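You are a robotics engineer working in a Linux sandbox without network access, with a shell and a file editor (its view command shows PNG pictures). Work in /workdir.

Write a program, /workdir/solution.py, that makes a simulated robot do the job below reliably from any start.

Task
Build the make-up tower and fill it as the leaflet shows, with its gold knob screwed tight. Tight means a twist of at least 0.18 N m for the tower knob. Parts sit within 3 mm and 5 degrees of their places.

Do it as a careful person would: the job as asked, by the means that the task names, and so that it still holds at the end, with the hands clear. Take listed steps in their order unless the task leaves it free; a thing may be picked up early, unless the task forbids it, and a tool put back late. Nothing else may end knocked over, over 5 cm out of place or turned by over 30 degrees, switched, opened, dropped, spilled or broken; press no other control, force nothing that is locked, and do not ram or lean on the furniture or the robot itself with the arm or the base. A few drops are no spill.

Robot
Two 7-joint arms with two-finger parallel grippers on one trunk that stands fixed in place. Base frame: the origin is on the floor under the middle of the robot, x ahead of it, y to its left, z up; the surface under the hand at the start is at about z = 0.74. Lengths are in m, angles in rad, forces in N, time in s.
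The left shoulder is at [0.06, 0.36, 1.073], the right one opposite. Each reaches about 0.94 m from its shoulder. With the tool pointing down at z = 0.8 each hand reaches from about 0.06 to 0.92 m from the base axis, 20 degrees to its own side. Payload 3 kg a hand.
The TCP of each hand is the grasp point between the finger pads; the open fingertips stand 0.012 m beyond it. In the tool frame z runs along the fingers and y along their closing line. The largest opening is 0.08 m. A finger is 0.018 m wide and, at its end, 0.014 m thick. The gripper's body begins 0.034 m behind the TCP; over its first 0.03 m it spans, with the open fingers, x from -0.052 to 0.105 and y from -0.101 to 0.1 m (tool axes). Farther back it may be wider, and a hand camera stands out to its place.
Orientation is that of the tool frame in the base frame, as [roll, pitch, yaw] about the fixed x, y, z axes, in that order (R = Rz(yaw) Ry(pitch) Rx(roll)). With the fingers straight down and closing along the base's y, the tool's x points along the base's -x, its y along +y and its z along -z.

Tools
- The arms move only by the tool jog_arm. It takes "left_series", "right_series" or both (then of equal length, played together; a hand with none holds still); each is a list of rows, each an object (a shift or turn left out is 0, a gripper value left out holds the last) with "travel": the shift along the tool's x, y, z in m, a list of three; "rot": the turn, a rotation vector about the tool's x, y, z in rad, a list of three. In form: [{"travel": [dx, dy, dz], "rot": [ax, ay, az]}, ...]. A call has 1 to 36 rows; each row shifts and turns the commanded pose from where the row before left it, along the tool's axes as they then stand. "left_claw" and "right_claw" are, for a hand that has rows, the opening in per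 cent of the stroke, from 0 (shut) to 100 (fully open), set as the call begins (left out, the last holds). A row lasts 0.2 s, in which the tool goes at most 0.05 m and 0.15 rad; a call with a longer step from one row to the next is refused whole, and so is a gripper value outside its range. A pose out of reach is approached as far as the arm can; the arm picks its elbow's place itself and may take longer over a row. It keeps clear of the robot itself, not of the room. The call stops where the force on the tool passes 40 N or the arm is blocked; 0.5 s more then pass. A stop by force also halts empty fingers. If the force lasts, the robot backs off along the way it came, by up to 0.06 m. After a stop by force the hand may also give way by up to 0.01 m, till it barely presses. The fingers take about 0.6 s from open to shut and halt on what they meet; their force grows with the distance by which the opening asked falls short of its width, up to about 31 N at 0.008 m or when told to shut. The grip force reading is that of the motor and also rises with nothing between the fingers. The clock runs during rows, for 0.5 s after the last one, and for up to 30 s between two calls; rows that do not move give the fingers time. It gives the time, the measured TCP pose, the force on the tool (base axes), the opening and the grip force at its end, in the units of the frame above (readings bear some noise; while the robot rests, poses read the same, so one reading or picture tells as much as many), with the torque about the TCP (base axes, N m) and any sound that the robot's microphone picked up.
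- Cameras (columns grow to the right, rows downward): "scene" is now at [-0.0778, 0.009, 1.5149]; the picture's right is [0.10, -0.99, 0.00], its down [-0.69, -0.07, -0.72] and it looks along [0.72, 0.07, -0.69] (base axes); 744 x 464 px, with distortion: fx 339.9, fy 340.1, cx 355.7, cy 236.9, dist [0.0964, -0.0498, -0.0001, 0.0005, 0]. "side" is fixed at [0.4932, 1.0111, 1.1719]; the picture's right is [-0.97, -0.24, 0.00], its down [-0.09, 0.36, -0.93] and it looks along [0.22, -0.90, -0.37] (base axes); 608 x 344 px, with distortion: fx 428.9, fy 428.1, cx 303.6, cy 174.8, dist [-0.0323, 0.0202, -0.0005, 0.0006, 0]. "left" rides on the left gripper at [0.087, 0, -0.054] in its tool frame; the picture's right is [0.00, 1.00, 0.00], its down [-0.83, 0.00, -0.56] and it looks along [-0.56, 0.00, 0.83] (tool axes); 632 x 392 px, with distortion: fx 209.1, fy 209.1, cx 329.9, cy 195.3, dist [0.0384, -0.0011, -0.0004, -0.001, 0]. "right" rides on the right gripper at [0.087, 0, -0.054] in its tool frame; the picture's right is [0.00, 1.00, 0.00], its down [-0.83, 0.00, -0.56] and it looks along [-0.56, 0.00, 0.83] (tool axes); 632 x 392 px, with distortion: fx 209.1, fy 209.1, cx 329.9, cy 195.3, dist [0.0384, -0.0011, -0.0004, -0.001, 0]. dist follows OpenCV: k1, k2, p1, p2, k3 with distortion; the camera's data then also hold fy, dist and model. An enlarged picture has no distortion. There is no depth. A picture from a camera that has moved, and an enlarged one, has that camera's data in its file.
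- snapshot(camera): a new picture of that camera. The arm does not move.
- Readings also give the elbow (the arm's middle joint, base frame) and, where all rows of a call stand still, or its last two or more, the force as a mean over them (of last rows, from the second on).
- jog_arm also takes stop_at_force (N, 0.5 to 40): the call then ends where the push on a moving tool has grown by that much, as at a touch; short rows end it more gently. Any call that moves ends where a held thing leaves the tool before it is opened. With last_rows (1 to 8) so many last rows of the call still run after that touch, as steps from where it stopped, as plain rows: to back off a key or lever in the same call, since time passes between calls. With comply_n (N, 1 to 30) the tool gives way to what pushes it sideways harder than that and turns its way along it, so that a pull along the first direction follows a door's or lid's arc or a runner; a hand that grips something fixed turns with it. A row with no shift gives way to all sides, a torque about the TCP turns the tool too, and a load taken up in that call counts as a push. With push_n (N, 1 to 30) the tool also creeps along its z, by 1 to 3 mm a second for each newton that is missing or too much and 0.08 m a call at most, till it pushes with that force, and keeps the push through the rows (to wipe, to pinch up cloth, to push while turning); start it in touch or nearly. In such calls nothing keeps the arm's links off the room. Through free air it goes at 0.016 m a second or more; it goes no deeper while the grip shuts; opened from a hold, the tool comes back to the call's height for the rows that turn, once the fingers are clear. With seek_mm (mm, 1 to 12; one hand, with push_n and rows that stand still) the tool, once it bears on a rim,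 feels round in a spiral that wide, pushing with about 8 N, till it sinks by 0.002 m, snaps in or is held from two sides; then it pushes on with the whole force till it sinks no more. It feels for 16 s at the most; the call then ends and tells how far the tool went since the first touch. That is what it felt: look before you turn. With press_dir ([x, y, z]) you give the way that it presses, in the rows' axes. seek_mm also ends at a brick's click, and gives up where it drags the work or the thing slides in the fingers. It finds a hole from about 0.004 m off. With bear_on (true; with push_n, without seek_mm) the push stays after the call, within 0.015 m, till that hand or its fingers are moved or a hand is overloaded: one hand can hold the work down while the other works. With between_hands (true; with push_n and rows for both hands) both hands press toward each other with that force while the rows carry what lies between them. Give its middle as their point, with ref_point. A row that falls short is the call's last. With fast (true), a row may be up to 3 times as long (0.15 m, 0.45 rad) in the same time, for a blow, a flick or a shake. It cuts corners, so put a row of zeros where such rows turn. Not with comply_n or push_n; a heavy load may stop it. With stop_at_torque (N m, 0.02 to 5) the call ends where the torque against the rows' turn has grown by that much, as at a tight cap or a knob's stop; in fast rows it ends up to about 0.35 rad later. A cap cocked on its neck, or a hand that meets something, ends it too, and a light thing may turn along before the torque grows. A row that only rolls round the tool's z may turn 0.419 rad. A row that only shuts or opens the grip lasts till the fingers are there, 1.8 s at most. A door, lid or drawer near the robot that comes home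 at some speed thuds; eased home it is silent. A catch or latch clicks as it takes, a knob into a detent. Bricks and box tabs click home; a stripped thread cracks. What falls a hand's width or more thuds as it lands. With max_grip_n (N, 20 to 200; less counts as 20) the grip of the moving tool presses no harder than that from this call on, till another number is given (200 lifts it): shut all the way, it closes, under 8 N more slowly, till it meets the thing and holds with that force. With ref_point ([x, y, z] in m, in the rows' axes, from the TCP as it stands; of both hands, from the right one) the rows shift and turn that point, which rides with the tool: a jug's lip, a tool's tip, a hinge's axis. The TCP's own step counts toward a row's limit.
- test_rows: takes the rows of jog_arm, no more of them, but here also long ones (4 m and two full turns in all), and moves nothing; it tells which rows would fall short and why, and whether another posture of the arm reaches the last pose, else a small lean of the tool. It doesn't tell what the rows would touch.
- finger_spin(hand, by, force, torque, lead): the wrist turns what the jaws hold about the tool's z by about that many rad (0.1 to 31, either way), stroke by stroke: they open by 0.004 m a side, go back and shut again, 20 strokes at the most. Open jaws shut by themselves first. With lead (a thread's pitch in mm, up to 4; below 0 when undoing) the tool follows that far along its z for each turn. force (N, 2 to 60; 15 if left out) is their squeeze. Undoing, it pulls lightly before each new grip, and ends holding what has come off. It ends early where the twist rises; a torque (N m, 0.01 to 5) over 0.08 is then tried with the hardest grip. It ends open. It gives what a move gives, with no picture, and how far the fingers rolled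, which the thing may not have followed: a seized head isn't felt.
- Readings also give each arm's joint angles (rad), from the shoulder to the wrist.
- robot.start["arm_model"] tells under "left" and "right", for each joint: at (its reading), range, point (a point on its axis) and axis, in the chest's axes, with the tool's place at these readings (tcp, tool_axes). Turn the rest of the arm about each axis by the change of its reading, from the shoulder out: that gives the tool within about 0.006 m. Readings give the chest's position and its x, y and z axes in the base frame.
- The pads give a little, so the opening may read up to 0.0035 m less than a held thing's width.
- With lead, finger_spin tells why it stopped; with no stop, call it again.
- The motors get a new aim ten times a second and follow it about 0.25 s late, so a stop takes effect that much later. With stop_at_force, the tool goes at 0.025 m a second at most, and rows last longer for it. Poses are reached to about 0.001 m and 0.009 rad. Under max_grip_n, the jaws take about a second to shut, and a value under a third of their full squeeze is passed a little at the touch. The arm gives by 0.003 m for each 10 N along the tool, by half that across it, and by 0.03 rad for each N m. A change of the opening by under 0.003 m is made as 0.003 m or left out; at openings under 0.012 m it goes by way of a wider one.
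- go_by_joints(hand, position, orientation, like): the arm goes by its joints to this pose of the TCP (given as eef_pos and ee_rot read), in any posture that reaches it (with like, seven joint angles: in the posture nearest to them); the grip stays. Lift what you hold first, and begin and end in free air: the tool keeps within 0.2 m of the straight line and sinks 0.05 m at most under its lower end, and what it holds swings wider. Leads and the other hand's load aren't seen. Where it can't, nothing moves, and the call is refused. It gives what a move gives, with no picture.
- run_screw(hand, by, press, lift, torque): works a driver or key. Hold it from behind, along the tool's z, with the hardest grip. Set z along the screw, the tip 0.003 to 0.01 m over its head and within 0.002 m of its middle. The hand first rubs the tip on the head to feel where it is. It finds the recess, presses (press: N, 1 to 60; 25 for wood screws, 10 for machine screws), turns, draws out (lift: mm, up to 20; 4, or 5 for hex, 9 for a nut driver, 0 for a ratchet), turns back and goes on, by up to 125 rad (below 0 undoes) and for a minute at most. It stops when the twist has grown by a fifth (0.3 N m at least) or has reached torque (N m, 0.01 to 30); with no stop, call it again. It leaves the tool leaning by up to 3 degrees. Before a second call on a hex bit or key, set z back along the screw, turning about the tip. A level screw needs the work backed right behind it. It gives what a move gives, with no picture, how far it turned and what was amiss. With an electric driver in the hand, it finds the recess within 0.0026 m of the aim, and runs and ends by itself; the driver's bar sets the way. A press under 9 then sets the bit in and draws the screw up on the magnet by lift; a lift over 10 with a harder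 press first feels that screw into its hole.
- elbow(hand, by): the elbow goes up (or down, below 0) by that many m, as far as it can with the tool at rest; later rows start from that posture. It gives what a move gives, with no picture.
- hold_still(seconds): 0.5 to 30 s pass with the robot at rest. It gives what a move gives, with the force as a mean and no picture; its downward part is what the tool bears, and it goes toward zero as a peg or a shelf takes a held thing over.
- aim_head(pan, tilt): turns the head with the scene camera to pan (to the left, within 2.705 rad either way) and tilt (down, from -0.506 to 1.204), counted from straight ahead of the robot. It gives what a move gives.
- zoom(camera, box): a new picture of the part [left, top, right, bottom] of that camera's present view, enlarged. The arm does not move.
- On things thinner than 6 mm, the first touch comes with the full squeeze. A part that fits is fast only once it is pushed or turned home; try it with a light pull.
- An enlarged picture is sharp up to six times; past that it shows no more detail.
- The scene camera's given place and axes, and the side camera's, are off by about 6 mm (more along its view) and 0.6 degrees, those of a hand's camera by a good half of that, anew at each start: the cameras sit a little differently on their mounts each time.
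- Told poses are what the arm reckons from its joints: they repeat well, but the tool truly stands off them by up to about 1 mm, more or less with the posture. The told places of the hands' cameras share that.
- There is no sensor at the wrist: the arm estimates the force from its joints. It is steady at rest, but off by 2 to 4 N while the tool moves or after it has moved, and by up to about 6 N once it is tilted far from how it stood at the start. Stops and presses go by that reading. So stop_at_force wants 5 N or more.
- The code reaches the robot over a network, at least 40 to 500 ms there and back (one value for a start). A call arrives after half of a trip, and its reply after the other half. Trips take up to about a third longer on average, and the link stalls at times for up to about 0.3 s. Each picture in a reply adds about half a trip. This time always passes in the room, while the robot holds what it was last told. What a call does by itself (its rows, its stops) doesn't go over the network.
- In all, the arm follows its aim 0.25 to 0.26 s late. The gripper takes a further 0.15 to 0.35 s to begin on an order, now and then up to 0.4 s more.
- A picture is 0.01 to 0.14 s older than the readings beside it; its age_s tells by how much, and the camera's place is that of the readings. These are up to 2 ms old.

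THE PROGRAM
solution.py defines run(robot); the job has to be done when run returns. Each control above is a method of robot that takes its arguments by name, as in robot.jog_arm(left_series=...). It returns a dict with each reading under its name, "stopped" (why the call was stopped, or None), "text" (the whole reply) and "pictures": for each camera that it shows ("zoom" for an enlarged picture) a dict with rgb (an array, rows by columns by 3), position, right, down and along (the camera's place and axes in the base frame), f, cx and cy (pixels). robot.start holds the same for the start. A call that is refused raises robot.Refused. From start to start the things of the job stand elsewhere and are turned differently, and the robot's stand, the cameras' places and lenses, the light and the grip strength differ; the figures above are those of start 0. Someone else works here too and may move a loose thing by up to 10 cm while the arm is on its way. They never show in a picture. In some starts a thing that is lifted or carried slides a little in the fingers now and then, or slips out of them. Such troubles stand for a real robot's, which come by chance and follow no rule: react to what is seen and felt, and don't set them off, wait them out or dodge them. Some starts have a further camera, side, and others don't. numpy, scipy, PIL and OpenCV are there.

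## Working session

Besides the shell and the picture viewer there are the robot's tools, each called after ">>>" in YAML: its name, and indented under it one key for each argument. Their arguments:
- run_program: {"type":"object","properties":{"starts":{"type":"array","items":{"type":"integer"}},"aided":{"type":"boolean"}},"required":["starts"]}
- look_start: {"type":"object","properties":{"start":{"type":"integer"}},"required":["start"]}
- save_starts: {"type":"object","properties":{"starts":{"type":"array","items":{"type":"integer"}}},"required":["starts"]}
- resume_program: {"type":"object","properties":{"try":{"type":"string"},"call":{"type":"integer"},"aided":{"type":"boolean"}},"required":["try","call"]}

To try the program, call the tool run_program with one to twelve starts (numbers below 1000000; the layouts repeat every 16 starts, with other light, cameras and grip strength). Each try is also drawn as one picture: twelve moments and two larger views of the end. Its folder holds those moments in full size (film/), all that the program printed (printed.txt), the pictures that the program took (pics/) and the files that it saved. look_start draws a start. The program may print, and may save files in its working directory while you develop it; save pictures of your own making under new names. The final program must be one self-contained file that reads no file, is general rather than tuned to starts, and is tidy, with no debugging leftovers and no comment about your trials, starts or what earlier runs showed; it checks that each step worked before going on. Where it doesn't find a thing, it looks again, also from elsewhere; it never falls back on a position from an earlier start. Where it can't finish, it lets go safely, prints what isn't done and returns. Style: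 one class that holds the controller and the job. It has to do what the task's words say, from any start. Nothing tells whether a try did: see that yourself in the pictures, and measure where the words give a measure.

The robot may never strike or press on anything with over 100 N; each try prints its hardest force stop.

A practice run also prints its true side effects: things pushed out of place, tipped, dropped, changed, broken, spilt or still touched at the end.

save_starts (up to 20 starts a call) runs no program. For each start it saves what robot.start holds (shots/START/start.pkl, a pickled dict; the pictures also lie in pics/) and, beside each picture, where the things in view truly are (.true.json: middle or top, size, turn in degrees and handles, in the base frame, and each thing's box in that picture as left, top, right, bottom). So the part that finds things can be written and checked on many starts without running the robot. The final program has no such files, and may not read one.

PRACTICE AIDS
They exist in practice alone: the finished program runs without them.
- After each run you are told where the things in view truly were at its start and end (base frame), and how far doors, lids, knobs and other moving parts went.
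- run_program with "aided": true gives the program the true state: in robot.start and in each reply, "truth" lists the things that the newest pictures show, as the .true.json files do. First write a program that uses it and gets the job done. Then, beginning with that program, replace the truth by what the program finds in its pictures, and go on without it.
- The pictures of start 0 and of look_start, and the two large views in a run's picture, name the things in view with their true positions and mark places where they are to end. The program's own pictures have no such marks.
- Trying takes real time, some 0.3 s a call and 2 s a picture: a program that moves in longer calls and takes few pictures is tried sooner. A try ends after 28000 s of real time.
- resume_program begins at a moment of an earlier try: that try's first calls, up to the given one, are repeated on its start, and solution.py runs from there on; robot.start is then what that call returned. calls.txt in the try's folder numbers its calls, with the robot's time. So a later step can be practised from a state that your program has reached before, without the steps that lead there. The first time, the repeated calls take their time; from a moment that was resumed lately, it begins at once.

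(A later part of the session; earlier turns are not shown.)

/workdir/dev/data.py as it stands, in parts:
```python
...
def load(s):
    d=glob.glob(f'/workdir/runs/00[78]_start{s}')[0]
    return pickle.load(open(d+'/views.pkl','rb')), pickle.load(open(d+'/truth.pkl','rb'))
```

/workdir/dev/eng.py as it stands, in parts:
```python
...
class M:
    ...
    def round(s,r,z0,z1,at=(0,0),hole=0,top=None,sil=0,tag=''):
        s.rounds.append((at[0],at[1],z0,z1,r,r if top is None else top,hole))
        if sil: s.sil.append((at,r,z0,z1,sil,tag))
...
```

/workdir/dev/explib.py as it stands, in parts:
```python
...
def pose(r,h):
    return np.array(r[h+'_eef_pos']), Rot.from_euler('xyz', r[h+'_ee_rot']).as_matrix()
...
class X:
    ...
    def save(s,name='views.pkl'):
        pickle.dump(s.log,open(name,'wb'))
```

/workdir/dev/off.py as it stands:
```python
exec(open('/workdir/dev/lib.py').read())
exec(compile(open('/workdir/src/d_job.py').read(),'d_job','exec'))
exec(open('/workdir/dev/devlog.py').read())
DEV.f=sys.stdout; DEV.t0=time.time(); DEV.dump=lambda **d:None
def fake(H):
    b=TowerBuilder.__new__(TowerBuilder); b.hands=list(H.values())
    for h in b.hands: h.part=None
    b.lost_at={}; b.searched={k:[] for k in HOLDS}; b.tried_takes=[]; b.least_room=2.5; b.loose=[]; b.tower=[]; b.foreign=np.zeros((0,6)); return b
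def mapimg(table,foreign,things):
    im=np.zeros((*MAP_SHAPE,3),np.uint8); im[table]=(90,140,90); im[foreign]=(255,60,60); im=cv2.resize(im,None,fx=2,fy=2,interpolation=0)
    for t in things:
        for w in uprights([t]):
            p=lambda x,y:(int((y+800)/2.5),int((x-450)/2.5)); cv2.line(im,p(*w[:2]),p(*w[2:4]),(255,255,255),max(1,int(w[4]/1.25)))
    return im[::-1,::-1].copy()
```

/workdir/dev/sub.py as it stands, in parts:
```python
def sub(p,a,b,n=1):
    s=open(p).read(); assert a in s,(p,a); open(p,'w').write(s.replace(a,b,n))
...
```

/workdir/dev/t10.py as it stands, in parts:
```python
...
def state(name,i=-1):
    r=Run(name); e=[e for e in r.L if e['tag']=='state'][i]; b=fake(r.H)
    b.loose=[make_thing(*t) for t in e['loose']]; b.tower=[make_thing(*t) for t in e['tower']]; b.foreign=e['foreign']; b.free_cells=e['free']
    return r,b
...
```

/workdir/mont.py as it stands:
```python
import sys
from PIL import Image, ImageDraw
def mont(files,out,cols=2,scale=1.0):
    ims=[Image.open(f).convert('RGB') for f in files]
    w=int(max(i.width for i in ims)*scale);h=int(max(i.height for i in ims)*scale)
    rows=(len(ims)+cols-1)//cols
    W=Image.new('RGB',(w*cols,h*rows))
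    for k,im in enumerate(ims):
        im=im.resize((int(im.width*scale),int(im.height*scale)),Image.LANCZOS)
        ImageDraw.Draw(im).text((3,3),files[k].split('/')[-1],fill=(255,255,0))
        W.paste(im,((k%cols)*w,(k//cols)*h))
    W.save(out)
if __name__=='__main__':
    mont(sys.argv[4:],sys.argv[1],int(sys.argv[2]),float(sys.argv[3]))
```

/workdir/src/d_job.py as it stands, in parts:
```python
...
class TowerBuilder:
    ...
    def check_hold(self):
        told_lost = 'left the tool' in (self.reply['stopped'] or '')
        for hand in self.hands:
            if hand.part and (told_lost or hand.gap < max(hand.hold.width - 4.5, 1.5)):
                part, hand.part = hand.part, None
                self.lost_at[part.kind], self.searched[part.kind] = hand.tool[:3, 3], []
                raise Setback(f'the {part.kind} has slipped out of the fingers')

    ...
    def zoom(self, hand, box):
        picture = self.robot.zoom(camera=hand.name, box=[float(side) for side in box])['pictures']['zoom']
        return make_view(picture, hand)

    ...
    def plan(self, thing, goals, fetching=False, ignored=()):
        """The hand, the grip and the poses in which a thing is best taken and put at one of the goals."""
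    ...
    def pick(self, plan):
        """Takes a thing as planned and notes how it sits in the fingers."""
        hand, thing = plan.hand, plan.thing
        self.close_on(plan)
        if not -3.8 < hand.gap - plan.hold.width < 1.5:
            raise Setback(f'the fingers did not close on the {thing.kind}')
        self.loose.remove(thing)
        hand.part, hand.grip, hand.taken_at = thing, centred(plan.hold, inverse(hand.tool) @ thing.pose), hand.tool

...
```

View /tmp/m.png

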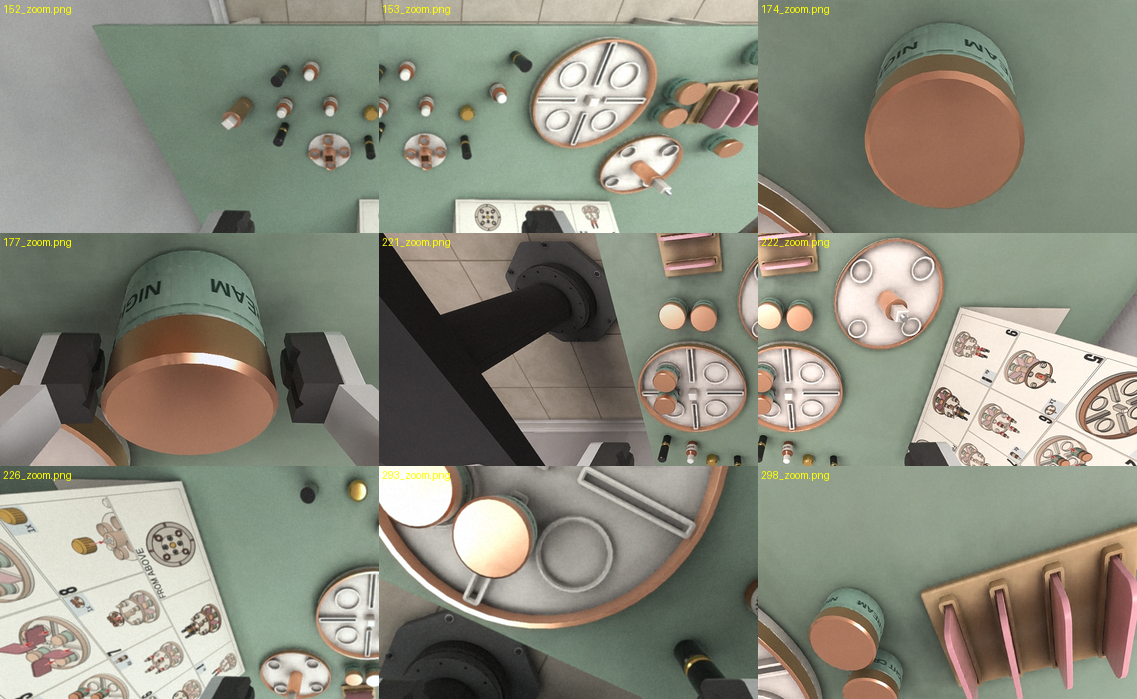

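```bash
cd /workdir && ls shots | head -30; ls shots/3 shots/3/pics; python - <<'E'
import json,glob
seen={}
for f in glob.glob('shots/3/pics/*.true.json'):
    d=json.load(open(f))
    it=d if isinstance(d,list) else d.get('things',d)
    for t in it:
        if 'jar' in str(t.get('name')): seen[t['name']]=t
for k,v in seen.items(): print(k,v)
E
grep -n "PICK\|SETBACK\|ip_n" runs/033_start83/log.txt | cut -c1-170 | head -50
```

```text
0
1
10
11
12
13
14
15
2
3
4
5
6
7
8
9
shots/3:
pics
start.pkl

shots/3/pics:
000_left.json
000_left.png
000_left.true.json
000_right.json
000_right.png
000_right.true.json
000_scene.json
000_scene.png
000_scene.true.json
000_side.json
000_side.png
000_side.true.json
23:[44 86 real 234] PICK pot left [677. 110. 740.] -> [702. 158. 740.] h 20 None leans 0.00 0.00 tools 0.00 0.00 cost 0.00 tilt 0.00 yaws -1.05 -1.05
37:[54 126]   jog l 1 [677. 110. 772.] err [ 0.45 -0.18  0.42] [ 3. -0. -2.] F [-1.8  2.1  5.5] gap 40.50 {'ip_n': 20, 'claw': 0.0} 
53:[67 148 real 277] PICK bottle right [589. -59. 741.] -> [ 658. -188.  740.] h 38.50 None leans 0.00 0.00 tools 0.00 0.00 cost 0.00 tilt 0.00 yaws 1.31 1.05
62:[77 166]   jog r 1 [589. -58. 790.] err [ 0.06  0.   -0.16] [1. 4. 6.] F [-0.9  0.3  0. ] gap 15.00 {'ip_n': 28, 'claw': 0.0} 
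77:[90 188 real 314] PICK base right [778. -75. 741.] -> [672.  -8. 740.] h 21.80 y leans 0.00 0.00 tools 0.00 0.00 cost 0.92 tilt 0.00 yaws 1.30 1.57
87:[99 202]   jog r 1 [778. -74. 774.] err [ 0.25 -0.86  0.38] [1. 1. 4.] F [-2.   1.1  2.1] gap 16.00 {'ip_n': 200, 'claw': 0.0} 
103:[112 224 real 352] PICK pot right [600. 169. 740.] -> [625. -54. 752.] h 20 None leans 0.00 0.00 tools 0.00 0.00 cost 0.62 tilt 0.00 yaws 1.57 0.78
107:[117 234] SETBACK the right hand was stopped on its way down: stopped in row 10 (right hand): the force on the tool changed by as much as was asked; the commanded pos
124:[143 293 real 445] PICK pot left [778. 320. 740.] -> [626.  39. 752.] h 20 None leans 0.00 0.00 tools 0.00 0.00 cost 0.67 tilt 0.00 yaws -0.26 -0.79
130:[151 316]   jog l 1 [777. 320. 772.] err [0.45 0.53 0.42] [-6.  4.  2.] F [-0.4  0.1  1.6] gap 40.80 {'ip_n': 20, 'claw': 0.0} 
148:[167 344 real 486] PICK pot left [586. 267. 739.] -> [625. -54. 752.] h 20 None leans 0.00 0.00 tools 0.00 0.00 cost 0.79 tilt 0.00 yaws -0.26 -2.36
153:[175 357]   jog l 1 [585. 267. 772.] err [ 0.35  0.5  -0.3 ] [-4. -2.  1.] F [0.5 0.9 1.5] gap 39.40 {'ip_n': 20, 'claw': 0.0} 
155:[176 365] SETBACK the pot has slipped out of the fingers
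219:[284 694 real 957] PICK pot right [622.  -9. 763.] -> [625. -54. 752.] h 20 None leans 0.00 0.00 tools 0.00 0.00 cost 1.61 tilt 0.00 yaws 1.04 0.78
230:[295 722]   jog r 1 [623.  -6. 792.] err [-0.41  0.78  0.62] [-0. -4.  4.] F [-3.2 -1.8  7. ] gap 38.80 {'ip_n': 20, 'claw': 0.0} 
231:[295 722] SETBACK the fingers did not close on the pot
248:[320 775 real 1031] PICK pot right [621.  -7. 762.] -> [625. -54. 752.] h 20 None leans 0.06 0.00 tools 0.06 0.00 cost 2.31 tilt 0.00 yaws 2.09 0.78
256:[328 794]   jog r 1 [621.  -7. 792.] err [0.06 0.54 0.21] [1. 0. 1.] F [0.2 0.  1.8] gap 39.10 {'ip_n': 20, 'claw': 0.0} 
257:[328 794] SETBACK the fingers did not close on the pot
298:[401 956 real 1181] PICK pot left [703. 157. 740.] -> [625. -54. 752.] h 20 None leans 0.00 0.00 tools 0.00 0.00 cost 1.23 tilt 0.00 yaws -0.52 -2.36
305:[410 981]   jog l 1 [703. 157. 772.] err [ 0.04 -0.26  0.35] [-4. -2.  2.] F [-0.6  0.4  2. ] gap 40.10 {'ip_n': 20, 'claw': 0.0} 
322:[426 1008 real 1222] PICK pot left [653. 161. 740.] -> [719.  39. 752.] h 20 None leans 0.00 0.00 tools 0.00 0.00 cost 0.78 tilt 0.00 yaws -1.06 -2.36
329:[434 1022]   jog l 1 [653. 161. 772.] err [ 0.05 -0.35  0.14] [-3. -3. -3.] F [0.8 1.2 0.3] gap 39.40 {'ip_n': 20, 'claw': 0.0} 
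331:[435 1028] SETBACK the pot has slipped out of the fingers
395:[544 1361] SETBACK no pot is to be seen
455:[639 1667 real 2039] PICK pot right [620.  -6. 761.] -> [719. -54. 752.] h 20 None leans 0.09 0.00 tools 0.09 0.00 cost 2.77 tilt 0.00 yaws 2.09 2.35
465:[649 1696]   jog r 1 [622.  -5. 792.] err [0.32 0.23 0.41] [-4.  0.  1.] F [-1.  -1.3  0.5] gap 39.10 {'ip_n': 20, 'claw': 0.0} 
466:[649 1696] SETBACK the fingers did not close on the pot
507:[722 1863] SETBACK no pot is to be seen
532:[771 2067 real 2520] PICK pot right [624.  -6. 761.] -> [719. -54. 752.] h 20 None leans 0.02 0.00 tools 0.02 0.00 cost 2.38 tilt 0.00 yaws 1.44 2.35
540:[780 2089]   jog r 1 [624.  -3. 792.] err [-0.11 -0.33  0.35] [-0. -2. -1.] F [ 1.3 -0.7  0.4] gap 38.10 {'ip_n': 20, 'claw': 0.0} 
541:[780 2089] SETBACK the fingers did not close on the pot
580:[852 2257] SETBACK no pot is to be seen
610:[904 2471 real 3002] PICK pot right [623.  -8. 762.] -> [719. -54. 752.] h 20 None leans 0.04 0.00 tools 0.04 0.00 cost 2.55 tilt 0.00 yaws 1.74 2.35
620:[914 2499]   jog r 1 [624.  -5. 793.] err [-0.38  0.23  0.15] [-3.  0. -1.] F [-0.3 -0.5  0.8] gap 38.10 {'ip_n': 20, 'claw': 0.0} 
621:[914 2499] SETBACK the fingers did not close on the pot
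664:[988 2670] SETBACK no pot is to be seen
694:[1040 2879 real 3465] PICK pot right [624.  -9. 763.] -> [719. -54. 752.] h 20 None leans 0.05 0.00 tools 0.05 0.00 cost 2.44 tilt 0.00 yaws 1.03 2.35
702:[1049 2906]   jog r 1 [625.  -7. 794.] err [-0.34  0.03 -0.37] [-2.  2. -5.] F [-0.3 -1.5  0.2] gap 37.70 {'ip_n': 20, 'claw': 0.0} 
703:[1049 2906] SETBACK the fingers did not close on the pot
744:[1122 3072] SETBACK no pot is to be seen
778:[1185 3309 real 3959] PICK pot right [626.  -9. 763.] -> [719. -54. 752.] h 20 None leans 0.01 0.00 tools 0.01 0.00 cost 2.94 tilt 0.00 yaws -1.14 2.35
788:[1196 3338]   jog r 1 [627. -12. 792.] err [ 0.1   0.27 -0.32] [2. 5. 1.] F [-0.8 -0.8  0. ] gap 38.10 {'ip_n': 20, 'claw': 0.0} 
789:[1196 3338] SETBACK the fingers did not close on the pot
```

```bash
cd /workdir && cat > solution.py <<'E'
import numpy as np
def run(robot):
    def show(tag,r): print(tag, round(r['time'],1), 'gap',r['left_finger_gap'],'grip',r['left_gripper_force'],r['stopped'])
    still=[{'travel':[0,0,0]}]
    r=robot.jog_arm(left_series=still,left_claw=0,max_grip_n=20); show('shut',r); print(r['text'])
    for i in range(6): show('wait',robot.hold_still(seconds=1))
    show('up',robot.jog_arm(left_series=[{'travel':[0,0,-0.01]}]*8))
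    for i in range(4):
        show('side',robot.jog_arm(left_series=[{'travel':[0.01,0,0]}]*8+[{'travel':[-0.01,0,0]}]*8))
    show('down',robot.jog_arm(left_series=[{'travel':[0,0,0.01]}]*8))
    show('open',robot.jog_arm(left_series=still,left_claw=65))
    show('up',robot.jog_arm(left_series=[{'travel':[0,0,-0.01]}]*8))
E
```

```text
(no output)
```

>>> resume_program:
  try: "033_start83"
  call: 174

```text
start 83: the program ran to its end; ended at 392 s after 15 calls; force stops 0; side effects: none; picture: runs/034_start83/film.png
truly, at the start (base frame, m): tower base middle [0.778, -0.075, 0.757], turned -105.0 degrees; cream pot middle [0.777, 0.319, 0.76], turned -102.0 degrees; divider middle [0.676, 0.34, 0.771], turned 6.0 degrees; cream pot middle [0.6, 0.169, 0.76], turned -113.0 degrees; divider middle [0.68, 0.305, 0.771], turned 6.0 degrees; cream pot middle [0.585, 0.266, 0.76], turned -91.0 degrees; divider middle [0.683, 0.271, 0.771], turned 6.0 degrees; cream pot middle [0.677, 0.11, 0.76], turned -44.0 degrees; divider middle [0.686, 0.236, 0.771], turned 6.0 degrees; tower column middle [0.689, -0.501, 0.784], turned 34.0 degrees; large tier middle [0.846, 0.178, 0.791], turned -88.0 degrees; small tier middle [0.808, -0.331, 0.755], turned -177.0 degrees; serum bottle middle [0.683, -0.325, 0.767], turned 155.0 degrees; black lipstick middle [0.62, -0.409, 0.774], turned 161.0 degrees; serum bottle middle [0.615, -0.358, 0.767], turned -83.0 degrees; black lipstick middle [0.741, -0.426, 0.774], turned 40.0 degrees
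truly, at the end (base frame, m): tower base middle [0.672, -0.008, 0.757], turned -90.0 degrees; cream pot middle [0.626, 0.04, 0.772], turned -131.0 degrees; divider middle [0.676, 0.34, 0.771], turned 6.0 degrees; cream pot middle [0.652, 0.161, 0.76], turned -111.0 degrees; divider middle [0.68, 0.305, 0.771], turned 6.0 degrees; cream pot middle [0.585, 0.266, 0.76], turned -93.0 degrees; divider middle [0.683, 0.271, 0.771], turned 6.0 degrees; cream pot middle [0.702, 0.157, 0.76], turned -45.0 degrees; divider middle [0.686, 0.236, 0.771], turned 6.0 degrees; tower column middle [0.689, -0.501, 0.784], turned 34.0 degrees; large tier middle [0.846, 0.178, 0.791], turned -88.0 degrees; small tier middle [0.808, -0.331, 0.755], turned -177.0 degrees; serum bottle middle [0.683, -0.325, 0.767], turned 155.0 degrees; black lipstick middle [0.62, -0.409, 0.774], turned 161.0 degrees; serum bottle middle [0.615, -0.358, 0.767], turned -83.0 degrees; black lipstick middle [0.741, -0.426, 0.774], turned 40.0 degrees
shut 357.2 gap 0.0394 grip 18.9 None
time: 357.2
left_eef_pos: [0.5855, 0.267, 0.7718]
left_ee_rot: [3.138, 0.003, 2.878]
left_force: [0.4, 0.8, 1.4]
left_mean force: [0.21, 0.77, 1.47]
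left_moment: [-0.12, 0.16, 0.07]
left_finger_gap: 0.0394
left_gripper_force: 18.9
left_joint angles: [0.337, 0.527, -0.138, 2.246, 0.182, 0.375, -0.216]
left_elbow: [0.2802, 0.2952, 1.3051]
right_eef_pos: [0.4397, -0.3805, 1.1492]
right_ee_rot: [-3.14, -0.001, 3.14]
right_force: [-1.1, -0.1, 0.3]
right_mean force: [-1.09, -0.07, 0.25]
right_moment: [0.0, -0.11, 0.06]
right_finger_gap: 0.0799
right_gripper_force: 0.0
right_joint angles: [0.199, -0.578, -0.208, 2.416, -0.119, 1.299, 0.058]
right_elbow: [-0.0391, -0.397, 1.3821]
left joints allow a turn about the tool's z of: [4.189, -2.793]
chest position: [-0.0001, -0.0001, 1.0727]
chest axes: [[1.0, 0.0, 0.0], [0.0, 1.0, 0.0], [0.0, 0.0, 1.0]]
head pan, tilt: [-0.099, 0.791]
wait 359.0 gap 0.0381 grip 17.0 None
wait 360.8 gap 0.0381 grip 17.1 None
wait 362.6 gap 0.0381 grip 17.5 None
wait 364.3 gap 0.0381 grip 17.9 None
wait 366.0 gap 0.0381 grip 17.4 None
wait 367.8 gap 0.0381 grip 16.9 None
up 370.1 gap 0.0381 grip 17.3 None
side 374.1 gap 0.0381 grip 17.1 None
side 378.0 gap 0.0381 grip 17.2 None
side 382.0 gap 0.0381 grip 17.1 None
side 385.9 gap 0.0381 grip 17.3 None
down 388.3 gap 0.0381 grip 17.3 None
open 389.6 gap 0.052 grip 0.0 None
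up 392.1 gap 0.052 grip 0.1 None
```

```bash
cd /workdir && for d in runs/03[123]_*; do grep -B1 "has slipped" $d/log.txt | grep -v "^--" | sed -E 's/err.*gap/gap/' | cut -c1-200 | paste - - | sed "s|^|${d:5} |" | sed -E 's/\[[0-9]+ [0-9]+\] SETBACK the//' | cut -c1-230; done
```

```text
031_start11 [98 202]   jog r 1 [ 898. -207.  863.] gap 80.00 {'claw': 100.0} 	 column has slipped out of the fingers
031_start20 [79 154]   jog r 1 [ 920. -269.  864.] gap 80.00 {'claw': 100.0} 	 column has slipped out of the fingers
031_start27 [99 183]   jog r 1 [ 898. -208.  864.] gap 79.90 {'claw': 100.0} 	 column has slipped out of the fingers
031_start4 [55 121]   jog l 23 [658.  32. 888.] gap 0.00 {} stopped in row 12 (left hand): the held thing left the tool; the commanded pose is now the measured one	 base has slipped out of the fingers
031_start4 [112 259]   jog r 1 [ 922. -269.  864.] gap 80.10 {'claw': 100.0} 	 column has slipped out of the fingers
031_start6 [123 272]   jog r 1 [ 926. -265.  863.] gap 80.00 {'claw': 100.0} 	 column has slipped out of the fingers
032_start72 [333 559]   jog r 36 [662. -80. 916.] gap 0.00 {} stopped in row 7 (right hand): the held thing left the tool; the commanded pose is now the measured one	 column has slipped out of the fingers
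032_start73 [542 1060]   jog r 36 [680. -61. 995.] gap 13.90 {} stopped in row 7 (right hand): the held thing left the tool; the commanded pose is now the measured one	 lipstick has slipped out of the fingers
032_start77 [180 373]   jog l 11 [704.  79. 795.] gap 32.30 {'orce': 9} stopped in row 5 (left hand): the held thing left the tool; the commanded pose is now the measured one	 pot has slipped out of the fingers
032_start77 [620 1282]   jog r 32 [ 753. -422.  837.] gap 0.00 {} stopped in row 19 (right hand): the held thing left the tool; the commanded pose is now the measured one	 knob has slipped out of the fingers
032_start77 [708 1455]   jog r 23 [ 738. -442.  838.] gap 0.00 {} stopped in row 11 (right hand): the held thing left the tool; the commanded pose is now the measured one	 knob has slipped out of the fingers
032_start80 [55 124]   jog l 33 [617. 318. 886.] gap 35.80 {} stopped in row 12 (left hand): the held thing left the tool; the commanded pose is now the measured one	 pot has slipped out of the fingers
032_start80 [111 244]   jog r 36 [ 758. -102.  886.] gap 35.80 {} stopped in row 12 (right hand): the held thing left the tool; the commanded pose is now the measured one	 pot has slipped out of the fingers
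032_start80 [332 770]   jog l 36 [651. 159. 890.] gap 0.00 {} stopped in row 23 (left hand): the held thing left the tool; the commanded pose is now the measured one	 divider has slipped out of the fingers
032_start80 [706 1426]   jog r 36 [ 672. -137.  924.] gap 0.00 {} stopped in row 5 (right hand): the held thing left the tool; the commanded pose is now the measured one	 small tier has slipped out of the fingers
032_start80 [767 1542]   jog r 34 [663.  56. 954.] gap 0.00 {} stopped in row 18 (right hand): the held thing left the tool; the commanded pose is now the measured one	 knob has slipped out of the fingers
032_start81 [55 117]   jog l 32 [613. 182. 886.] gap 32.00 {} stopped in row 10 (left hand): the held thing left the tool; the commanded pose is now the measured one	 pot has slipped out of the fingers
032_start81 [119 346]   jog l 36 [742. 249. 877.] gap 22.70 {} stopped in row 8 (left hand): the held thing left the tool; the commanded pose is now the measured one	 pot has slipped out of the fingers
032_start81 [273 752]   jog l 36 [671. 155. 887.] gap 35.80 {} stopped in row 25 (left hand): the held thing left the tool; the commanded pose is now the measured one	 pot has slipped out of the fingers
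032_start81 [531 1296]   jog l 36 [657.  84. 890.] gap 0.00 {} stopped in row 26 (left hand): the held thing left the tool; the commanded pose is now the measured one	 divider has slipped out of the fingers
032_start81 [921 2068]   jog r 33 [ 693.   -7. 1009.] gap 0.60 {} stopped in row 6 (right hand): the held thing left the tool; the commanded pose is now the measured one	 lipstick has slipped out of the fingers
032_start81 [1031 2292]   jog r 36 [ 703. -299.  875.] gap 1.00 {} stopped in row 21 (right hand): the held thing left the tool; the commanded pose is now the measured one	 lipstick has slipped out of the fingers
033_start71 [174 318]   jog l 32 [705. 140. 887.] gap 31.40 {} stopped in row 25 (left hand): the held thing left the tool; the commanded pose is now the measured one	 pot has slipped out of the fingers
033_start71 [517 968]   jog r 36 [619. 118. 944.] gap 3.10 {} stopped in row 6 (right hand): the held thing left the tool; the commanded pose is now the measured one	 bottle has slipped out of the fingers
033_start83 [176 365]   jog l 36 [619.  -5. 886.] gap 38.10 {} 	 pot has slipped out of the fingers
033_start83 [435 1028]   jog l 26 [719.  39. 886.] gap 38.40 {} 	 pot has slipped out of the fingers
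033_start84 [488 864]   jog r 31 [ 688. -372.  879.] gap 3.80 {} stopped in row 23 (right hand): the held thing left the tool; the commanded pose is now the measured one	 lipstick has slipped out of the fingers
033_start86 [166 292]   jog l 36 [615.  -5. 886.] gap 31.60 {} stopped in row 36 (left hand): the held thing left the tool; the commanded pose is now the measured one	 pot has slipped out of the fingers
033_start88 [122 272]   jog l 28 [622.  63. 887.] gap 32.00 {} stopped in row 17 (left hand): the held thing left the tool; the commanded pose is now the measured one	 pot has slipped out of the fingers
033_start89 [348 611]   jog l 36 [672.  10. 932.] gap 0.00 {} stopped in row 7 (left hand): the held thing left the tool; the commanded pose is now the measured one	 large tier has slipped out of the fingers
```

```bash
cd /workdir && cat > solution.py <<'E'
import numpy as np
def run(robot):
    def show(tag,r): print(tag, round(r['time'],1), 'gap',r['left_finger_gap'],'grip',r['left_gripper_force'],r['stopped'], r['left_eef_pos'], r['left_ee_rot'])
    still=[{'travel':[0,0,0]}]
    r=robot.jog_arm(left_series=still,left_claw=0,max_grip_n=20); show('shut',r)
    show('up',robot.jog_arm(left_series=[{'travel':[0,0,-0.01]}]*8))
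    show('wait',robot.hold_still(seconds=1))
    robot.zoom(camera='left',box=[230,170,430,330])
    show('down',robot.jog_arm(left_series=[{'travel':[0,0,0.01]}]*8))
    show('open',robot.jog_arm(left_series=still,left_claw=65))
    robot.zoom(camera='left',box=[230,170,430,330])
    show('up',robot.jog_arm(left_series=[{'travel':[0,0,-0.01]}]*8))
E
cat dev/t10.py; cat dev/t46.py; cat dev/sub.py; cat dev/fardrop.py
```

```text
exec(open('/workdir/dev/rl.py').read())
def state(name,i=-1):
    r=Run(name); e=[e for e in r.L if e['tag']=='state'][i]; b=fake(r.H)
    b.loose=[make_thing(*t) for t in e['loose']]; b.tower=[make_thing(*t) for t in e['tower']]; b.foreign=e['foreign']; b.free_cells=e['free']
    return r,b
if __name__=='__main__':
  for name,kind,i in (('016_start7','lipstick',-1),('016_start6','pot',-1),('015_start3','divider',0)):
    try: r,b=state(name,i)
    except Exception as ex: print(name,ex); continue
    print(name)
    for t in b.tower: print('  ',t.kind,t.pose[:3,3],round(np.degrees(heading(t.pose)),1),round(lean(t.pose),3))
    step=[s for s in STEPS if s.kind==kind][0]; goals=b.open_places(step); th=b.loose_of(kind)[0]; walls=b.walls(th); hold=HOLDS[kind]; pts=hand_points(hold.opening)
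    print('loose',[(t.kind,t.pose[:3,3].round()) for t in b.loose])
    for g in goals:
        best=[]
        for hand in b.hands:
            for tilt in TILTS[:7]:
                for grip in grips_of(th.model,hold,tilt):
                    for turn in turns_of(th.model):
                        tool=g@turn@grip
                        best.append((round(min(clearance(arm_points(hand,tool,pts),walls),99),1),round(spare_reach(hand,tool)),round(wrist_roll(hand,tool),1),hand.name,tilt,round(heading(tool),2)))
        print(g[:3,3],sorted(best)[::-1][:3])
exec(open('/workdir/dev/t10.py').read().split("if __name__")[0])
r,b=state('032_start71'); th=b.loose_of('small tier')[0]; h=b.hands[1]; print(h.shoulder)
for d in (900,932):
  t=make_thing('small tier',pose_of(np.r_[[60,-360]+polar(d,0.2),TABLE_Z],about_z(0.2+0.12)))
  o=dragging_options(t,h.shoulder); print(len(o))
  for x in sorted(o,key=lambda x:-spare_reach(h,t.pose@x.grip))[:4]:
    T=t.pose@x.grip; pts=arm_points(h,T,RAKE.points)
    print(T[:3,3].round(1),T[:3,2].round(2),round(spare_reach(h,T),1),round(spare_reach(h,shifted(T,UP*(900-T[2,3]))),1),round(wrist_roll(h,T),2),round(wrist_bend(h,T),2),pts[:,2].min().round(1),[round(awkwardness(h,p@x.grip,RAKE.points,b.foreign[:0]),1) for p in x.takes+x.puts])
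def sub(p,a,b,n=1):
    s=open(p).read(); assert a in s,(p,a); open(p,'w').write(s.replace(a,b,n))
def cut(p,a,b,new):
    s=open(p).read(); i=s.index(a); j=s.index(b,i) if b else len(s); open(p,'w').write(s[:i]+new+s[j:])
A,B,C,D=[f'/workdir/src/{f}.py' for f in ('a_shapes','b_vision','c_room','d_job')]
# dev only: topples the column where it stands
_bring3=TowerBuilder.bring
def _far(self,hand,goal,hover,guide=None):
    if hand.part.kind=='column' and not hasattr(self,'toppled'):
        self.toppled=True; rng=np.random.default_rng(int(self.robot.start['pictures']['left']['rgb'].sum()))
        self.move(hand,[shifted(hand.aim,UP*60)],12)
        a=rng.choice([-1.5,-1.1,-.7,.7,1.1,1.5])+0.15
        R=rotation_of(0.4*np.array([-np.sin(a),np.cos(a),0]))
        self.move(hand,[within_reach(hand,pose_of(hand.aim[:3,3],R@hand.aim[:3,:3]))],12)
        DEV.say('NOTE DROP','column',(hand.tool@hand.grip)[:3,3].round())
        self.lost_at['column']=hand.tool[:3,3]; hand.part=None
        self.set_opening(hand,80)
        raise Setback('the column has slipped out of the fingers')
    return _bring3(self,hand,goal,hover,guide)
TowerBuilder.bring=_far
STEPS=[s for s in STEPS if s.kind=='column']; TowerBuilder.inspect=lambda s:None; DEV_SETBACKS=4
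```

>>> resume_program:
  try: "033_start83"
  call: 174

```text
start 83: the program ran to its end; ended at 368 s after 8 calls; force stops 0; side effects: none; picture: runs/035_start83/film.png
truly, at the start (base frame, m): tower base middle [0.778, -0.075, 0.757], turned -105.0 degrees; cream pot middle [0.777, 0.319, 0.76], turned -102.0 degrees; divider middle [0.676, 0.34, 0.771], turned 6.0 degrees; cream pot middle [0.6, 0.169, 0.76], turned -113.0 degrees; divider middle [0.68, 0.305, 0.771], turned 6.0 degrees; cream pot middle [0.585, 0.266, 0.76], turned -91.0 degrees; divider middle [0.683, 0.271, 0.771], turned 6.0 degrees; cream pot middle [0.677, 0.11, 0.76], turned -44.0 degrees; divider middle [0.686, 0.236, 0.771], turned 6.0 degrees; tower column middle [0.689, -0.501, 0.784], turned 34.0 degrees; large tier middle [0.846, 0.178, 0.791], turned -88.0 degrees; small tier middle [0.808, -0.331, 0.755], turned -177.0 degrees; serum bottle middle [0.683, -0.325, 0.767], turned 155.0 degrees; black lipstick middle [0.62, -0.409, 0.774], turned 161.0 degrees; serum bottle middle [0.615, -0.358, 0.767], turned -83.0 degrees; black lipstick middle [0.741, -0.426, 0.774], turned 40.0 degrees
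truly, at the end (base frame, m): tower base middle [0.672, -0.008, 0.757], turned -90.0 degrees; cream pot middle [0.626, 0.04, 0.772], turned -131.0 degrees; divider middle [0.676, 0.34, 0.771], turned 6.0 degrees; cream pot middle [0.652, 0.161, 0.76], turned -111.0 degrees; divider middle [0.68, 0.305, 0.771], turned 6.0 degrees; cream pot middle [0.586, 0.267, 0.76], turned -93.0 degrees; divider middle [0.683, 0.271, 0.771], turned 6.0 degrees; cream pot middle [0.702, 0.157, 0.76], turned -45.0 degrees; divider middle [0.686, 0.236, 0.771], turned 6.0 degrees; tower column middle [0.689, -0.501, 0.784], turned 34.0 degrees; large tier middle [0.846, 0.178, 0.791], turned -88.0 degrees; small tier middle [0.808, -0.331, 0.755], turned -177.0 degrees; serum bottle middle [0.683, -0.325, 0.767], turned 155.0 degrees; black lipstick middle [0.62, -0.409, 0.774], turned 161.0 degrees; serum bottle middle [0.615, -0.358, 0.767], turned -83.0 degrees; black lipstick middle [0.741, -0.426, 0.774], turned 40.0 degrees
shut 357.2 gap 0.0394 grip 18.5 None [0.5856, 0.2669, 0.7717] [3.138, 0.003, 2.878]
up 359.6 gap 0.0381 grip 17.4 None [0.5847, 0.2668, 0.8514] [3.138, 0.002, 2.878]
wait 361.4 gap 0.0381 grip 17.5 None [0.5848, 0.2669, 0.8514] [3.138, 0.003, 2.878]
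down 364.1 gap 0.0381 grip 17.5 None [0.5856, 0.2669, 0.7715] [3.138, 0.003, 2.878]
open 365.4 gap 0.052 grip 0.0 None [0.5855, 0.2669, 0.7715] [3.138, 0.003, 2.878]
up 368.2 gap 0.052 grip 0.2 None [0.5849, 0.2669, 0.8511] [3.138, 0.003, 2.878]
```

```bash
cd /workdir && ls runs/035_start83/pics | tail; cat dev/rl.py; python mont.py /tmp/m.png 2 0.9 $(ls runs/035_start83/pics/*zoom.png | tail -2)
```

```text
205_zoom.json
205_zoom.png
209_zoom.json
209_zoom.png
212_zoom.json
212_zoom.png
exec(open('/workdir/dev/off.py').read())
import glob,json,os
from PIL import Image
class Run:
    def __init__(s,name):
        s.d=glob.glob(f'/workdir/runs/{name}')[0]; s.L=[]; f=open(s.d+'/fits.pkl','rb')
        while True:
            try: s.L.append(pickle.load(f))
            except Exception: break
        calls=[l.split() for l in open(s.d+'/calls.txt')]; z=[int(c[0]) for c in calls if c and c[0].isdigit() and 'zoom' in c]
        pics=sorted(glob.glob(s.d+'/pics/*_zoom.png'),key=lambda p:int(os.path.basename(p).split('_')[0])); s.pic=dict(zip(z,pics)); s.H=newhands()
    def view(s,d):
        h=s.H[d['hand']]; h.mount=d['mount']; h.table_colour=d['colour']; h.tool=d['tool']; h.gap=d['gap']; rgb=np.array(Image.open(s.pic[d['call']]).convert('RGB'))
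        v=make_view(dict(rgb=rgb,f=d['focal'],cx=d['centre'][0]+.5,cy=d['centre'][1]+.5,call=d['call']),h); v.rgb=rgb; return v
    def at(s,call,tag=None): return [e for e in s.L if e['call']==call and tag in(None,e['tag'])][0]
    def show(s,e,i=-1,r=16):
        v=s.view(e['views'][i]); t=make_thing(e['kind'],e['pose']); im=v.rgb.copy()
        P,T,sg=edge_samples(v,t.model,t.pose,[make_thing(*o) for o in e['others']])
        if len(P)>3:
            for u,h in zip(project(v,P)[0],edge_equations(v,P,T,sg,0.5)[3]): cv2.circle(im,tuple(np.round(u*16).astype(int)),r,(0,200,255) if h else (255,0,0),-1,cv2.LINE_AA,4)
        return im
```

View /tmp/m.png

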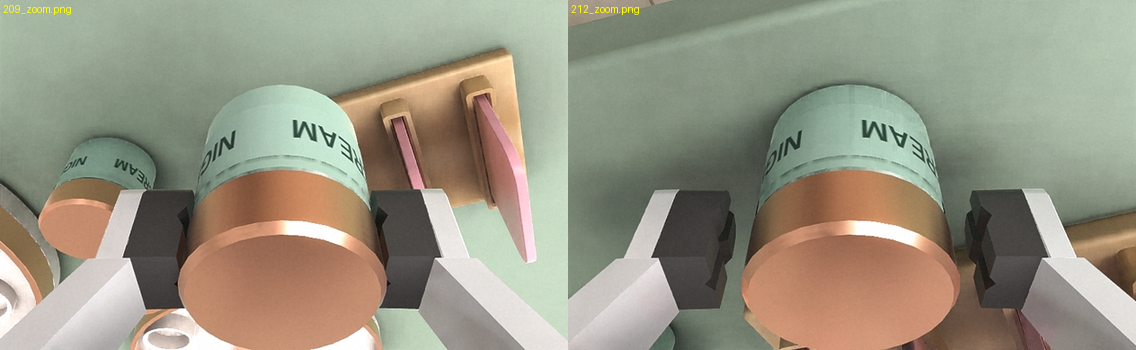

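```bash
cd /workdir && cp -r src bak/src_033 && python - <<'E'
exec(open('dev/sub.py').read())
sub(D,"hand.gap < max(hand.hold.width - 4.5, 1.5)","hand.gap < 0.4 * hand.hold.width")
sub(D,"        if not -3.8 < hand.gap - plan.hold.width < 1.5:","        if not -(8 if thing.kind == 'pot' else 3.8) < hand.gap - plan.hold.width < 1.5:")
E
grep -h "ip_n': 200" runs/03[23]_*/log.txt | sed -E 's/.*gap ([0-9.]+).*/\1/' | sort -n | uniq -c | head -8; python dev/dg.py 033_start86; ls runs/033_start86/film
```

```text
      1 0.00
     14 3.80
      5 3.90
     48 4.00
     24 4.10
      1 15.70
      9 15.80
      8 15.90
start86  potL. lipL. basL. potL. potL. potL
  !166 the pot has slipped out of the fingers [F220 pot 692,-60,764 z0.8 0.53/0.89] potL.
  !246 there is no way to take the pot to its place [F299 pot 692,-60,764 z0.8 0.55/0.89] !299 [F349 pot 692,-60,763 z0.8 0.57/0.89] !349 [F400 pot 692,-60,764 z0.8 0.58/0.88] !400 [F451 pot 692,-60,763 z0.8 0.53/0.92] !451 [F501 pot 692,-60,763 z0.8 0.58/0.89] !501 [F552 pot 692,-60,763 z0.8 0.52/0.89] !552 [F602 pot 692,-60,764 z0.8 0.57/0.83] !602 [F653 pot 692,-60,763 z0.8 0.56/0.83] !653 [F702 pot 692,-60,763 z0.8 0.54/0.87] !702
00_0s.png
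01_47s.png
02_119s.png
03_195s.png
04_282s.png
05_502s.png
06_739s.png
07_1079s.png
08_1458s.png
09_1834s.png
10_2162s.png
11_2526s.png
```

```bash
cd /workdir && cat dev/t45.py; cat dev/off.py | head -40; cat > dev/t47.py <<'E'
exec(open('/workdir/dev/t10.py').read().split("if __name__")[0])
r,b=state('033_start86')
for t in b.tower+b.loose: print(t.kind,t.pose[:3,3].round(1),t.pose[:3,2].round(2))
es=[e for e in r.L if e['tag']=='fallen']
ims=[r.show(es[0],i) for i in range(4)]
ims=[cv2.resize(i,(560,350)) for i in ims]
Image.fromarray(np.vstack([np.hstack(ims[:2]),np.hstack(ims[2:])])).save('/tmp/m.png')
E
python dev/t47.py
```

```text
exec(open('/workdir/dev/t10.py').read().split("if __name__")[0])
def desc(p): 
    if p.cost==np.inf: return 'inf'
    T=p.take@p.grip; return '%.1f %s %s tool %s z %s spare %.0f'%(p.cost,p.hand.name,'PINCH' if p.hold is PINCH else 'RAKE' if p.hold is RAKE else p.hold.height,T[:3,3].round(),T[:3,2].round(2),spare_reach(p.hand,T))
r,b=state('032_start71'); th=b.loose_of('small tier')[0]; print([(t.kind,t.pose[:2,3].round().tolist()) for t in b.loose], np.degrees(heading(th.pose)))
b.margins=TIGHT_MARGINS; t=time.time(); spots=b.free_spots(th); print(desc(b.plan(th,spots,True)),time.time()-t)
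others=[o for o in b.loose if o is not th]
print(desc(b.plan(th,spots,True,others)))
fg=b.foreign; b.foreign=np.zeros((0,6)); print('no foreign',desc(b.plan(th,spots,True,others)))
b.tower=[]
for kind in ('small tier','large tier'):
  for yaw in (0,10,20,30,45):
    row=[]
    for d in range(880,975,5):
        t=make_thing(kind,pose_of(np.r_[[60,-360]+polar(d,0.2),TABLE_Z],about_z(0.2+np.radians(yaw)))); b.loose=[t]
        p=b.plan(t,[pose_of((700,-300,740))],True); row.append('-' if p.cost==np.inf else 'R' if p.hold is RAKE else 'c' if any(p.hold.at) else 'p')
    print(kind,yaw,''.join(row),flush=True)
exec(open('/workdir/dev/lib.py').read())
exec(compile(open('/workdir/src/d_job.py').read(),'d_job','exec'))
exec(open('/workdir/dev/devlog.py').read())
DEV.f=sys.stdout; DEV.t0=time.time(); DEV.dump=lambda **d:None
def fake(H):
    b=TowerBuilder.__new__(TowerBuilder); b.hands=list(H.values())
    for h in b.hands: h.part=None
    b.lost_at={}; b.searched={k:[] for k in HOLDS}; b.tried_takes=[]; b.least_room=2.5; b.loose=[]; b.tower=[]; b.foreign=np.zeros((0,6)); return b
def mapimg(table,foreign,things):
    im=np.zeros((*MAP_SHAPE,3),np.uint8); im[table]=(90,140,90); im[foreign]=(255,60,60); im=cv2.resize(im,None,fx=2,fy=2,interpolation=0)
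    for t in things:
        for w in uprights([t]):
            p=lambda x,y:(int((y+800)/2.5),int((x-450)/2.5)); cv2.line(im,p(*w[:2]),p(*w[2:4]),(255,255,255),max(1,int(w[4]/1.25)))
    return im[::-1,::-1].copy()
base [663.   26.7 740.1] [-0.  0.  1.]
pot [616.2  73.4 751.9] [-0.  0.  1.]
pot [709.6 -19.9 752.2] [-0.  0.  1.]
pot [709.6  73.4 752.1] [-0.  0.  1.]
large tier [845.5 311.8 739.9] [-0.  0.  1.]
small tier [ 894.5 -137.8  740.7] [0. 0. 1.]
rack [648.  513.7 739.6] [-0.  0.  1.]
divider [675.7 469.9 747.9] [ 0.   -0.01  1.  ]
divider [657.  499.2 747.8] [ 0.   -0.01  1.  ]
divider [620.2 557.8 747. ] [-0.01  0.02  1.  ]
divider [638.7 528.1 747.3] [-0.01  0.01  1.  ]
column [ 927.4 -265.7  740.3] [-0.  0.  1.]
lipstick [ 600.4 -280.9  741.5] [-0.  0.  1.]
lipstick [ 868.7 -298.4  740.5] [-0. -0.  1.]
lipstick [ 797.1 -261.6  741.2] [-0. -0.  1.]
lipstick [641.1 357.1 741.2] [-0. -0.  1.]
bottle [ 778.2 -201.5  741.4] [-0.  0.  1.]
bottle [ 713.2 -223.7  741.6] [-0. -0.  1.]
bottle [ 601.1 -119.   741.4] [0. 0. 1.]
bottle [ 721.6 -109.8  741.3] [-0. -0.  1.]
knob [ 685.9 -304.2  741.3] [-0.  0.  1.]
pot [692.  -60.2 763.3] [-0.46  0.34  0.82]
```

View /tmp/m.png

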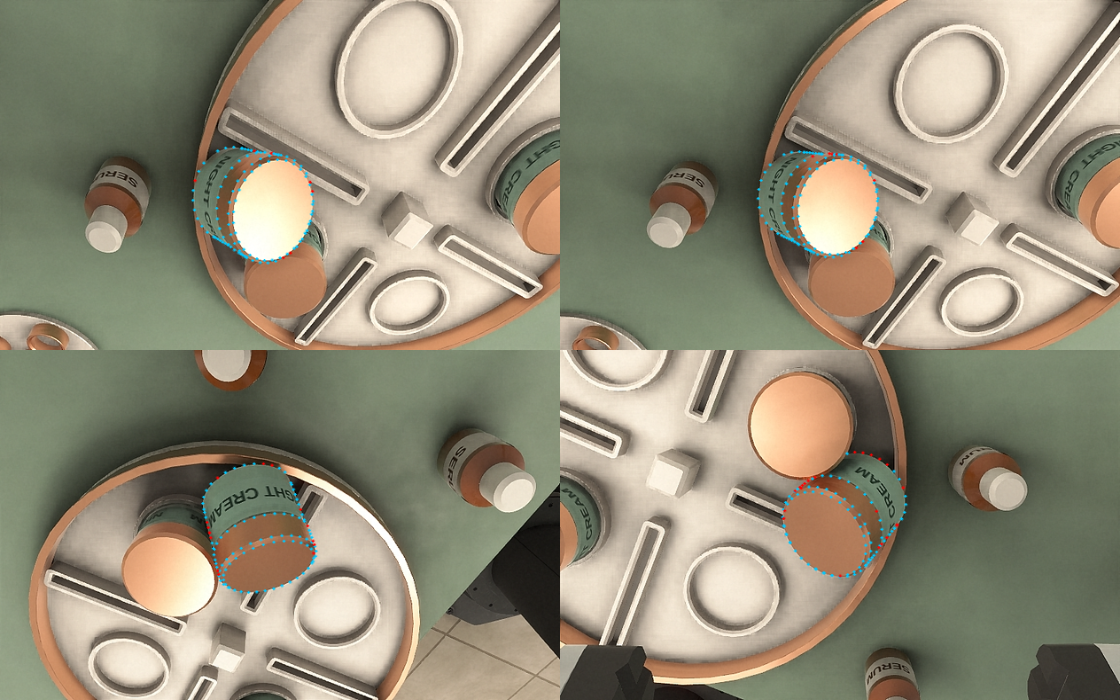

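```bash
cd /workdir && cat > solution.py <<'E'
def run(robot):
    robot.hold_still(seconds=2)
E
```

```text
(no output)
```

>>> resume_program:
  try: "033_start83"
  call: 180

```text
start 83: the program ran to its end; ended at 377 s after 1 calls; force stops 0; side effects: none; picture: runs/036_start83/film.png
truly, at the start (base frame, m): tower base middle [0.778, -0.075, 0.757], turned -105.0 degrees; cream pot middle [0.777, 0.319, 0.76], turned -102.0 degrees; divider middle [0.676, 0.34, 0.771], turned 6.0 degrees; cream pot middle [0.6, 0.169, 0.76], turned -113.0 degrees; divider middle [0.68, 0.305, 0.771], turned 6.0 degrees; cream pot middle [0.585, 0.266, 0.76], turned -91.0 degrees; divider middle [0.683, 0.271, 0.771], turned 6.0 degrees; cream pot middle [0.677, 0.11, 0.76], turned -44.0 degrees; divider middle [0.686, 0.236, 0.771], turned 6.0 degrees; tower column middle [0.689, -0.501, 0.784], turned 34.0 degrees; large tier middle [0.846, 0.178, 0.791], turned -88.0 degrees; small tier middle [0.808, -0.331, 0.755], turned -177.0 degrees; serum bottle middle [0.683, -0.325, 0.767], turned 155.0 degrees; black lipstick middle [0.62, -0.409, 0.774], turned 161.0 degrees; serum bottle middle [0.615, -0.358, 0.767], turned -83.0 degrees; black lipstick middle [0.741, -0.426, 0.774], turned 40.0 degrees
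truly, at the end (base frame, m): tower base middle [0.672, -0.008, 0.757], turned -90.0 degrees; cream pot middle [0.626, 0.04, 0.772], turned -131.0 degrees; divider middle [0.676, 0.34, 0.771], turned 6.0 degrees; cream pot middle [0.652, 0.161, 0.76], turned -111.0 degrees; divider middle [0.68, 0.305, 0.771], turned 6.0 degrees; cream pot middle [0.621, -0.008, 0.782], turned 150.0 degrees; divider middle [0.683, 0.271, 0.771], turned 6.0 degrees; cream pot middle [0.702, 0.157, 0.76], turned -45.0 degrees; divider middle [0.686, 0.236, 0.771], turned 6.0 degrees; tower column middle [0.689, -0.501, 0.784], turned 34.0 degrees; large tier middle [0.846, 0.178, 0.791], turned -88.0 degrees; small tier middle [0.808, -0.331, 0.755], turned -177.0 degrees; serum bottle middle [0.683, -0.325, 0.767], turned 155.0 degrees; black lipstick middle [0.62, -0.409, 0.774], turned 161.0 degrees; serum bottle middle [0.615, -0.358, 0.767], turned -83.0 degrees; black lipstick middle [0.741, -0.426, 0.774], turned 40.0 degrees
```

```bash
cd /workdir && cat > solution.py <<'E'
def run(robot):
    still=[{'travel':[0,0,0]}]
    for i in range(10):
        r=robot.jog_arm(left_series=still,left_claw=0,max_grip_n=20); g=[r['left_finger_gap'],r['left_gripper_force']]
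        r=robot.hold_still(seconds=2); print(g,r['left_finger_gap'],r['left_gripper_force'])
        robot.jog_arm(left_series=still,left_claw=65)
        robot.jog_arm(left_series=[{'rot':[0,0,0.15]}]*2)
    robot.jog_arm(left_series=[{'travel':[0,0,-0.01]}]*8)
E
```

```text
(no output)
```

>>> resume_program:
  try: "033_start83"
  call: 174

```text
start 83: the program ran to its end; ended at 428 s after 41 calls; force stops 0; side effects: mt jar2 broken; picture: runs/037_start83/film.png
truly, at the start (base frame, m): tower base middle [0.778, -0.075, 0.757], turned -105.0 degrees; cream pot middle [0.777, 0.319, 0.76], turned -102.0 degrees; divider middle [0.676, 0.34, 0.771], turned 6.0 degrees; cream pot middle [0.6, 0.169, 0.76], turned -113.0 degrees; divider middle [0.68, 0.305, 0.771], turned 6.0 degrees; cream pot middle [0.585, 0.266, 0.76], turned -91.0 degrees; divider middle [0.683, 0.271, 0.771], turned 6.0 degrees; cream pot middle [0.677, 0.11, 0.76], turned -44.0 degrees; divider middle [0.686, 0.236, 0.771], turned 6.0 degrees; tower column middle [0.689, -0.501, 0.784], turned 34.0 degrees; large tier middle [0.846, 0.178, 0.791], turned -88.0 degrees; small tier middle [0.808, -0.331, 0.755], turned -177.0 degrees; serum bottle middle [0.683, -0.325, 0.767], turned 155.0 degrees; black lipstick middle [0.62, -0.409, 0.774], turned 161.0 degrees; serum bottle middle [0.615, -0.358, 0.767], turned -83.0 degrees; black lipstick middle [0.741, -0.426, 0.774], turned 40.0 degrees
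truly, at the end (base frame, m): tower base middle [0.672, -0.008, 0.757], turned -90.0 degrees; cream pot middle [0.626, 0.04, 0.772], turned -131.0 degrees; divider middle [0.676, 0.34, 0.771], turned 6.0 degrees; cream pot middle [0.652, 0.161, 0.76], turned -111.0 degrees; divider middle [0.68, 0.305, 0.771], turned 6.0 degrees; cream pot middle [0.586, 0.266, 0.76], turned -92.0 degrees; divider middle [0.683, 0.271, 0.771], turned 6.0 degrees; cream pot middle [0.702, 0.157, 0.76], turned -45.0 degrees; divider middle [0.686, 0.236, 0.771], turned 6.0 degrees; tower column middle [0.689, -0.501, 0.784], turned 34.0 degrees; large tier middle [0.846, 0.178, 0.791], turned -88.0 degrees; small tier middle [0.808, -0.331, 0.755], turned -177.0 degrees; serum bottle middle [0.683, -0.325, 0.767], turned 155.0 degrees; black lipstick middle [0.62, -0.409, 0.774], turned 161.0 degrees; serum bottle middle [0.615, -0.358, 0.767], turned -83.0 degrees; black lipstick middle [0.741, -0.426, 0.774], turned 40.0 degrees
[0.0394, 18.5] 0.0381 17.4
[0.0381, 18.3] 0.0381 18.0
[0.0388, 17.9] 0.0384 17.1
[0.0391, 17.9] 0.0388 17.1
[0.0388, 18.3] 0.0388 17.5
[0.0388, 17.8] 0.0377 18.1
[0.0384, 18.3] 0.0384 18.2
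[0.0388, 17.6] 0.0384 17.7
[0.0377, 18.1] 0.0377 17.7
[0.0374, 18.4] 0.0374 18.1
```

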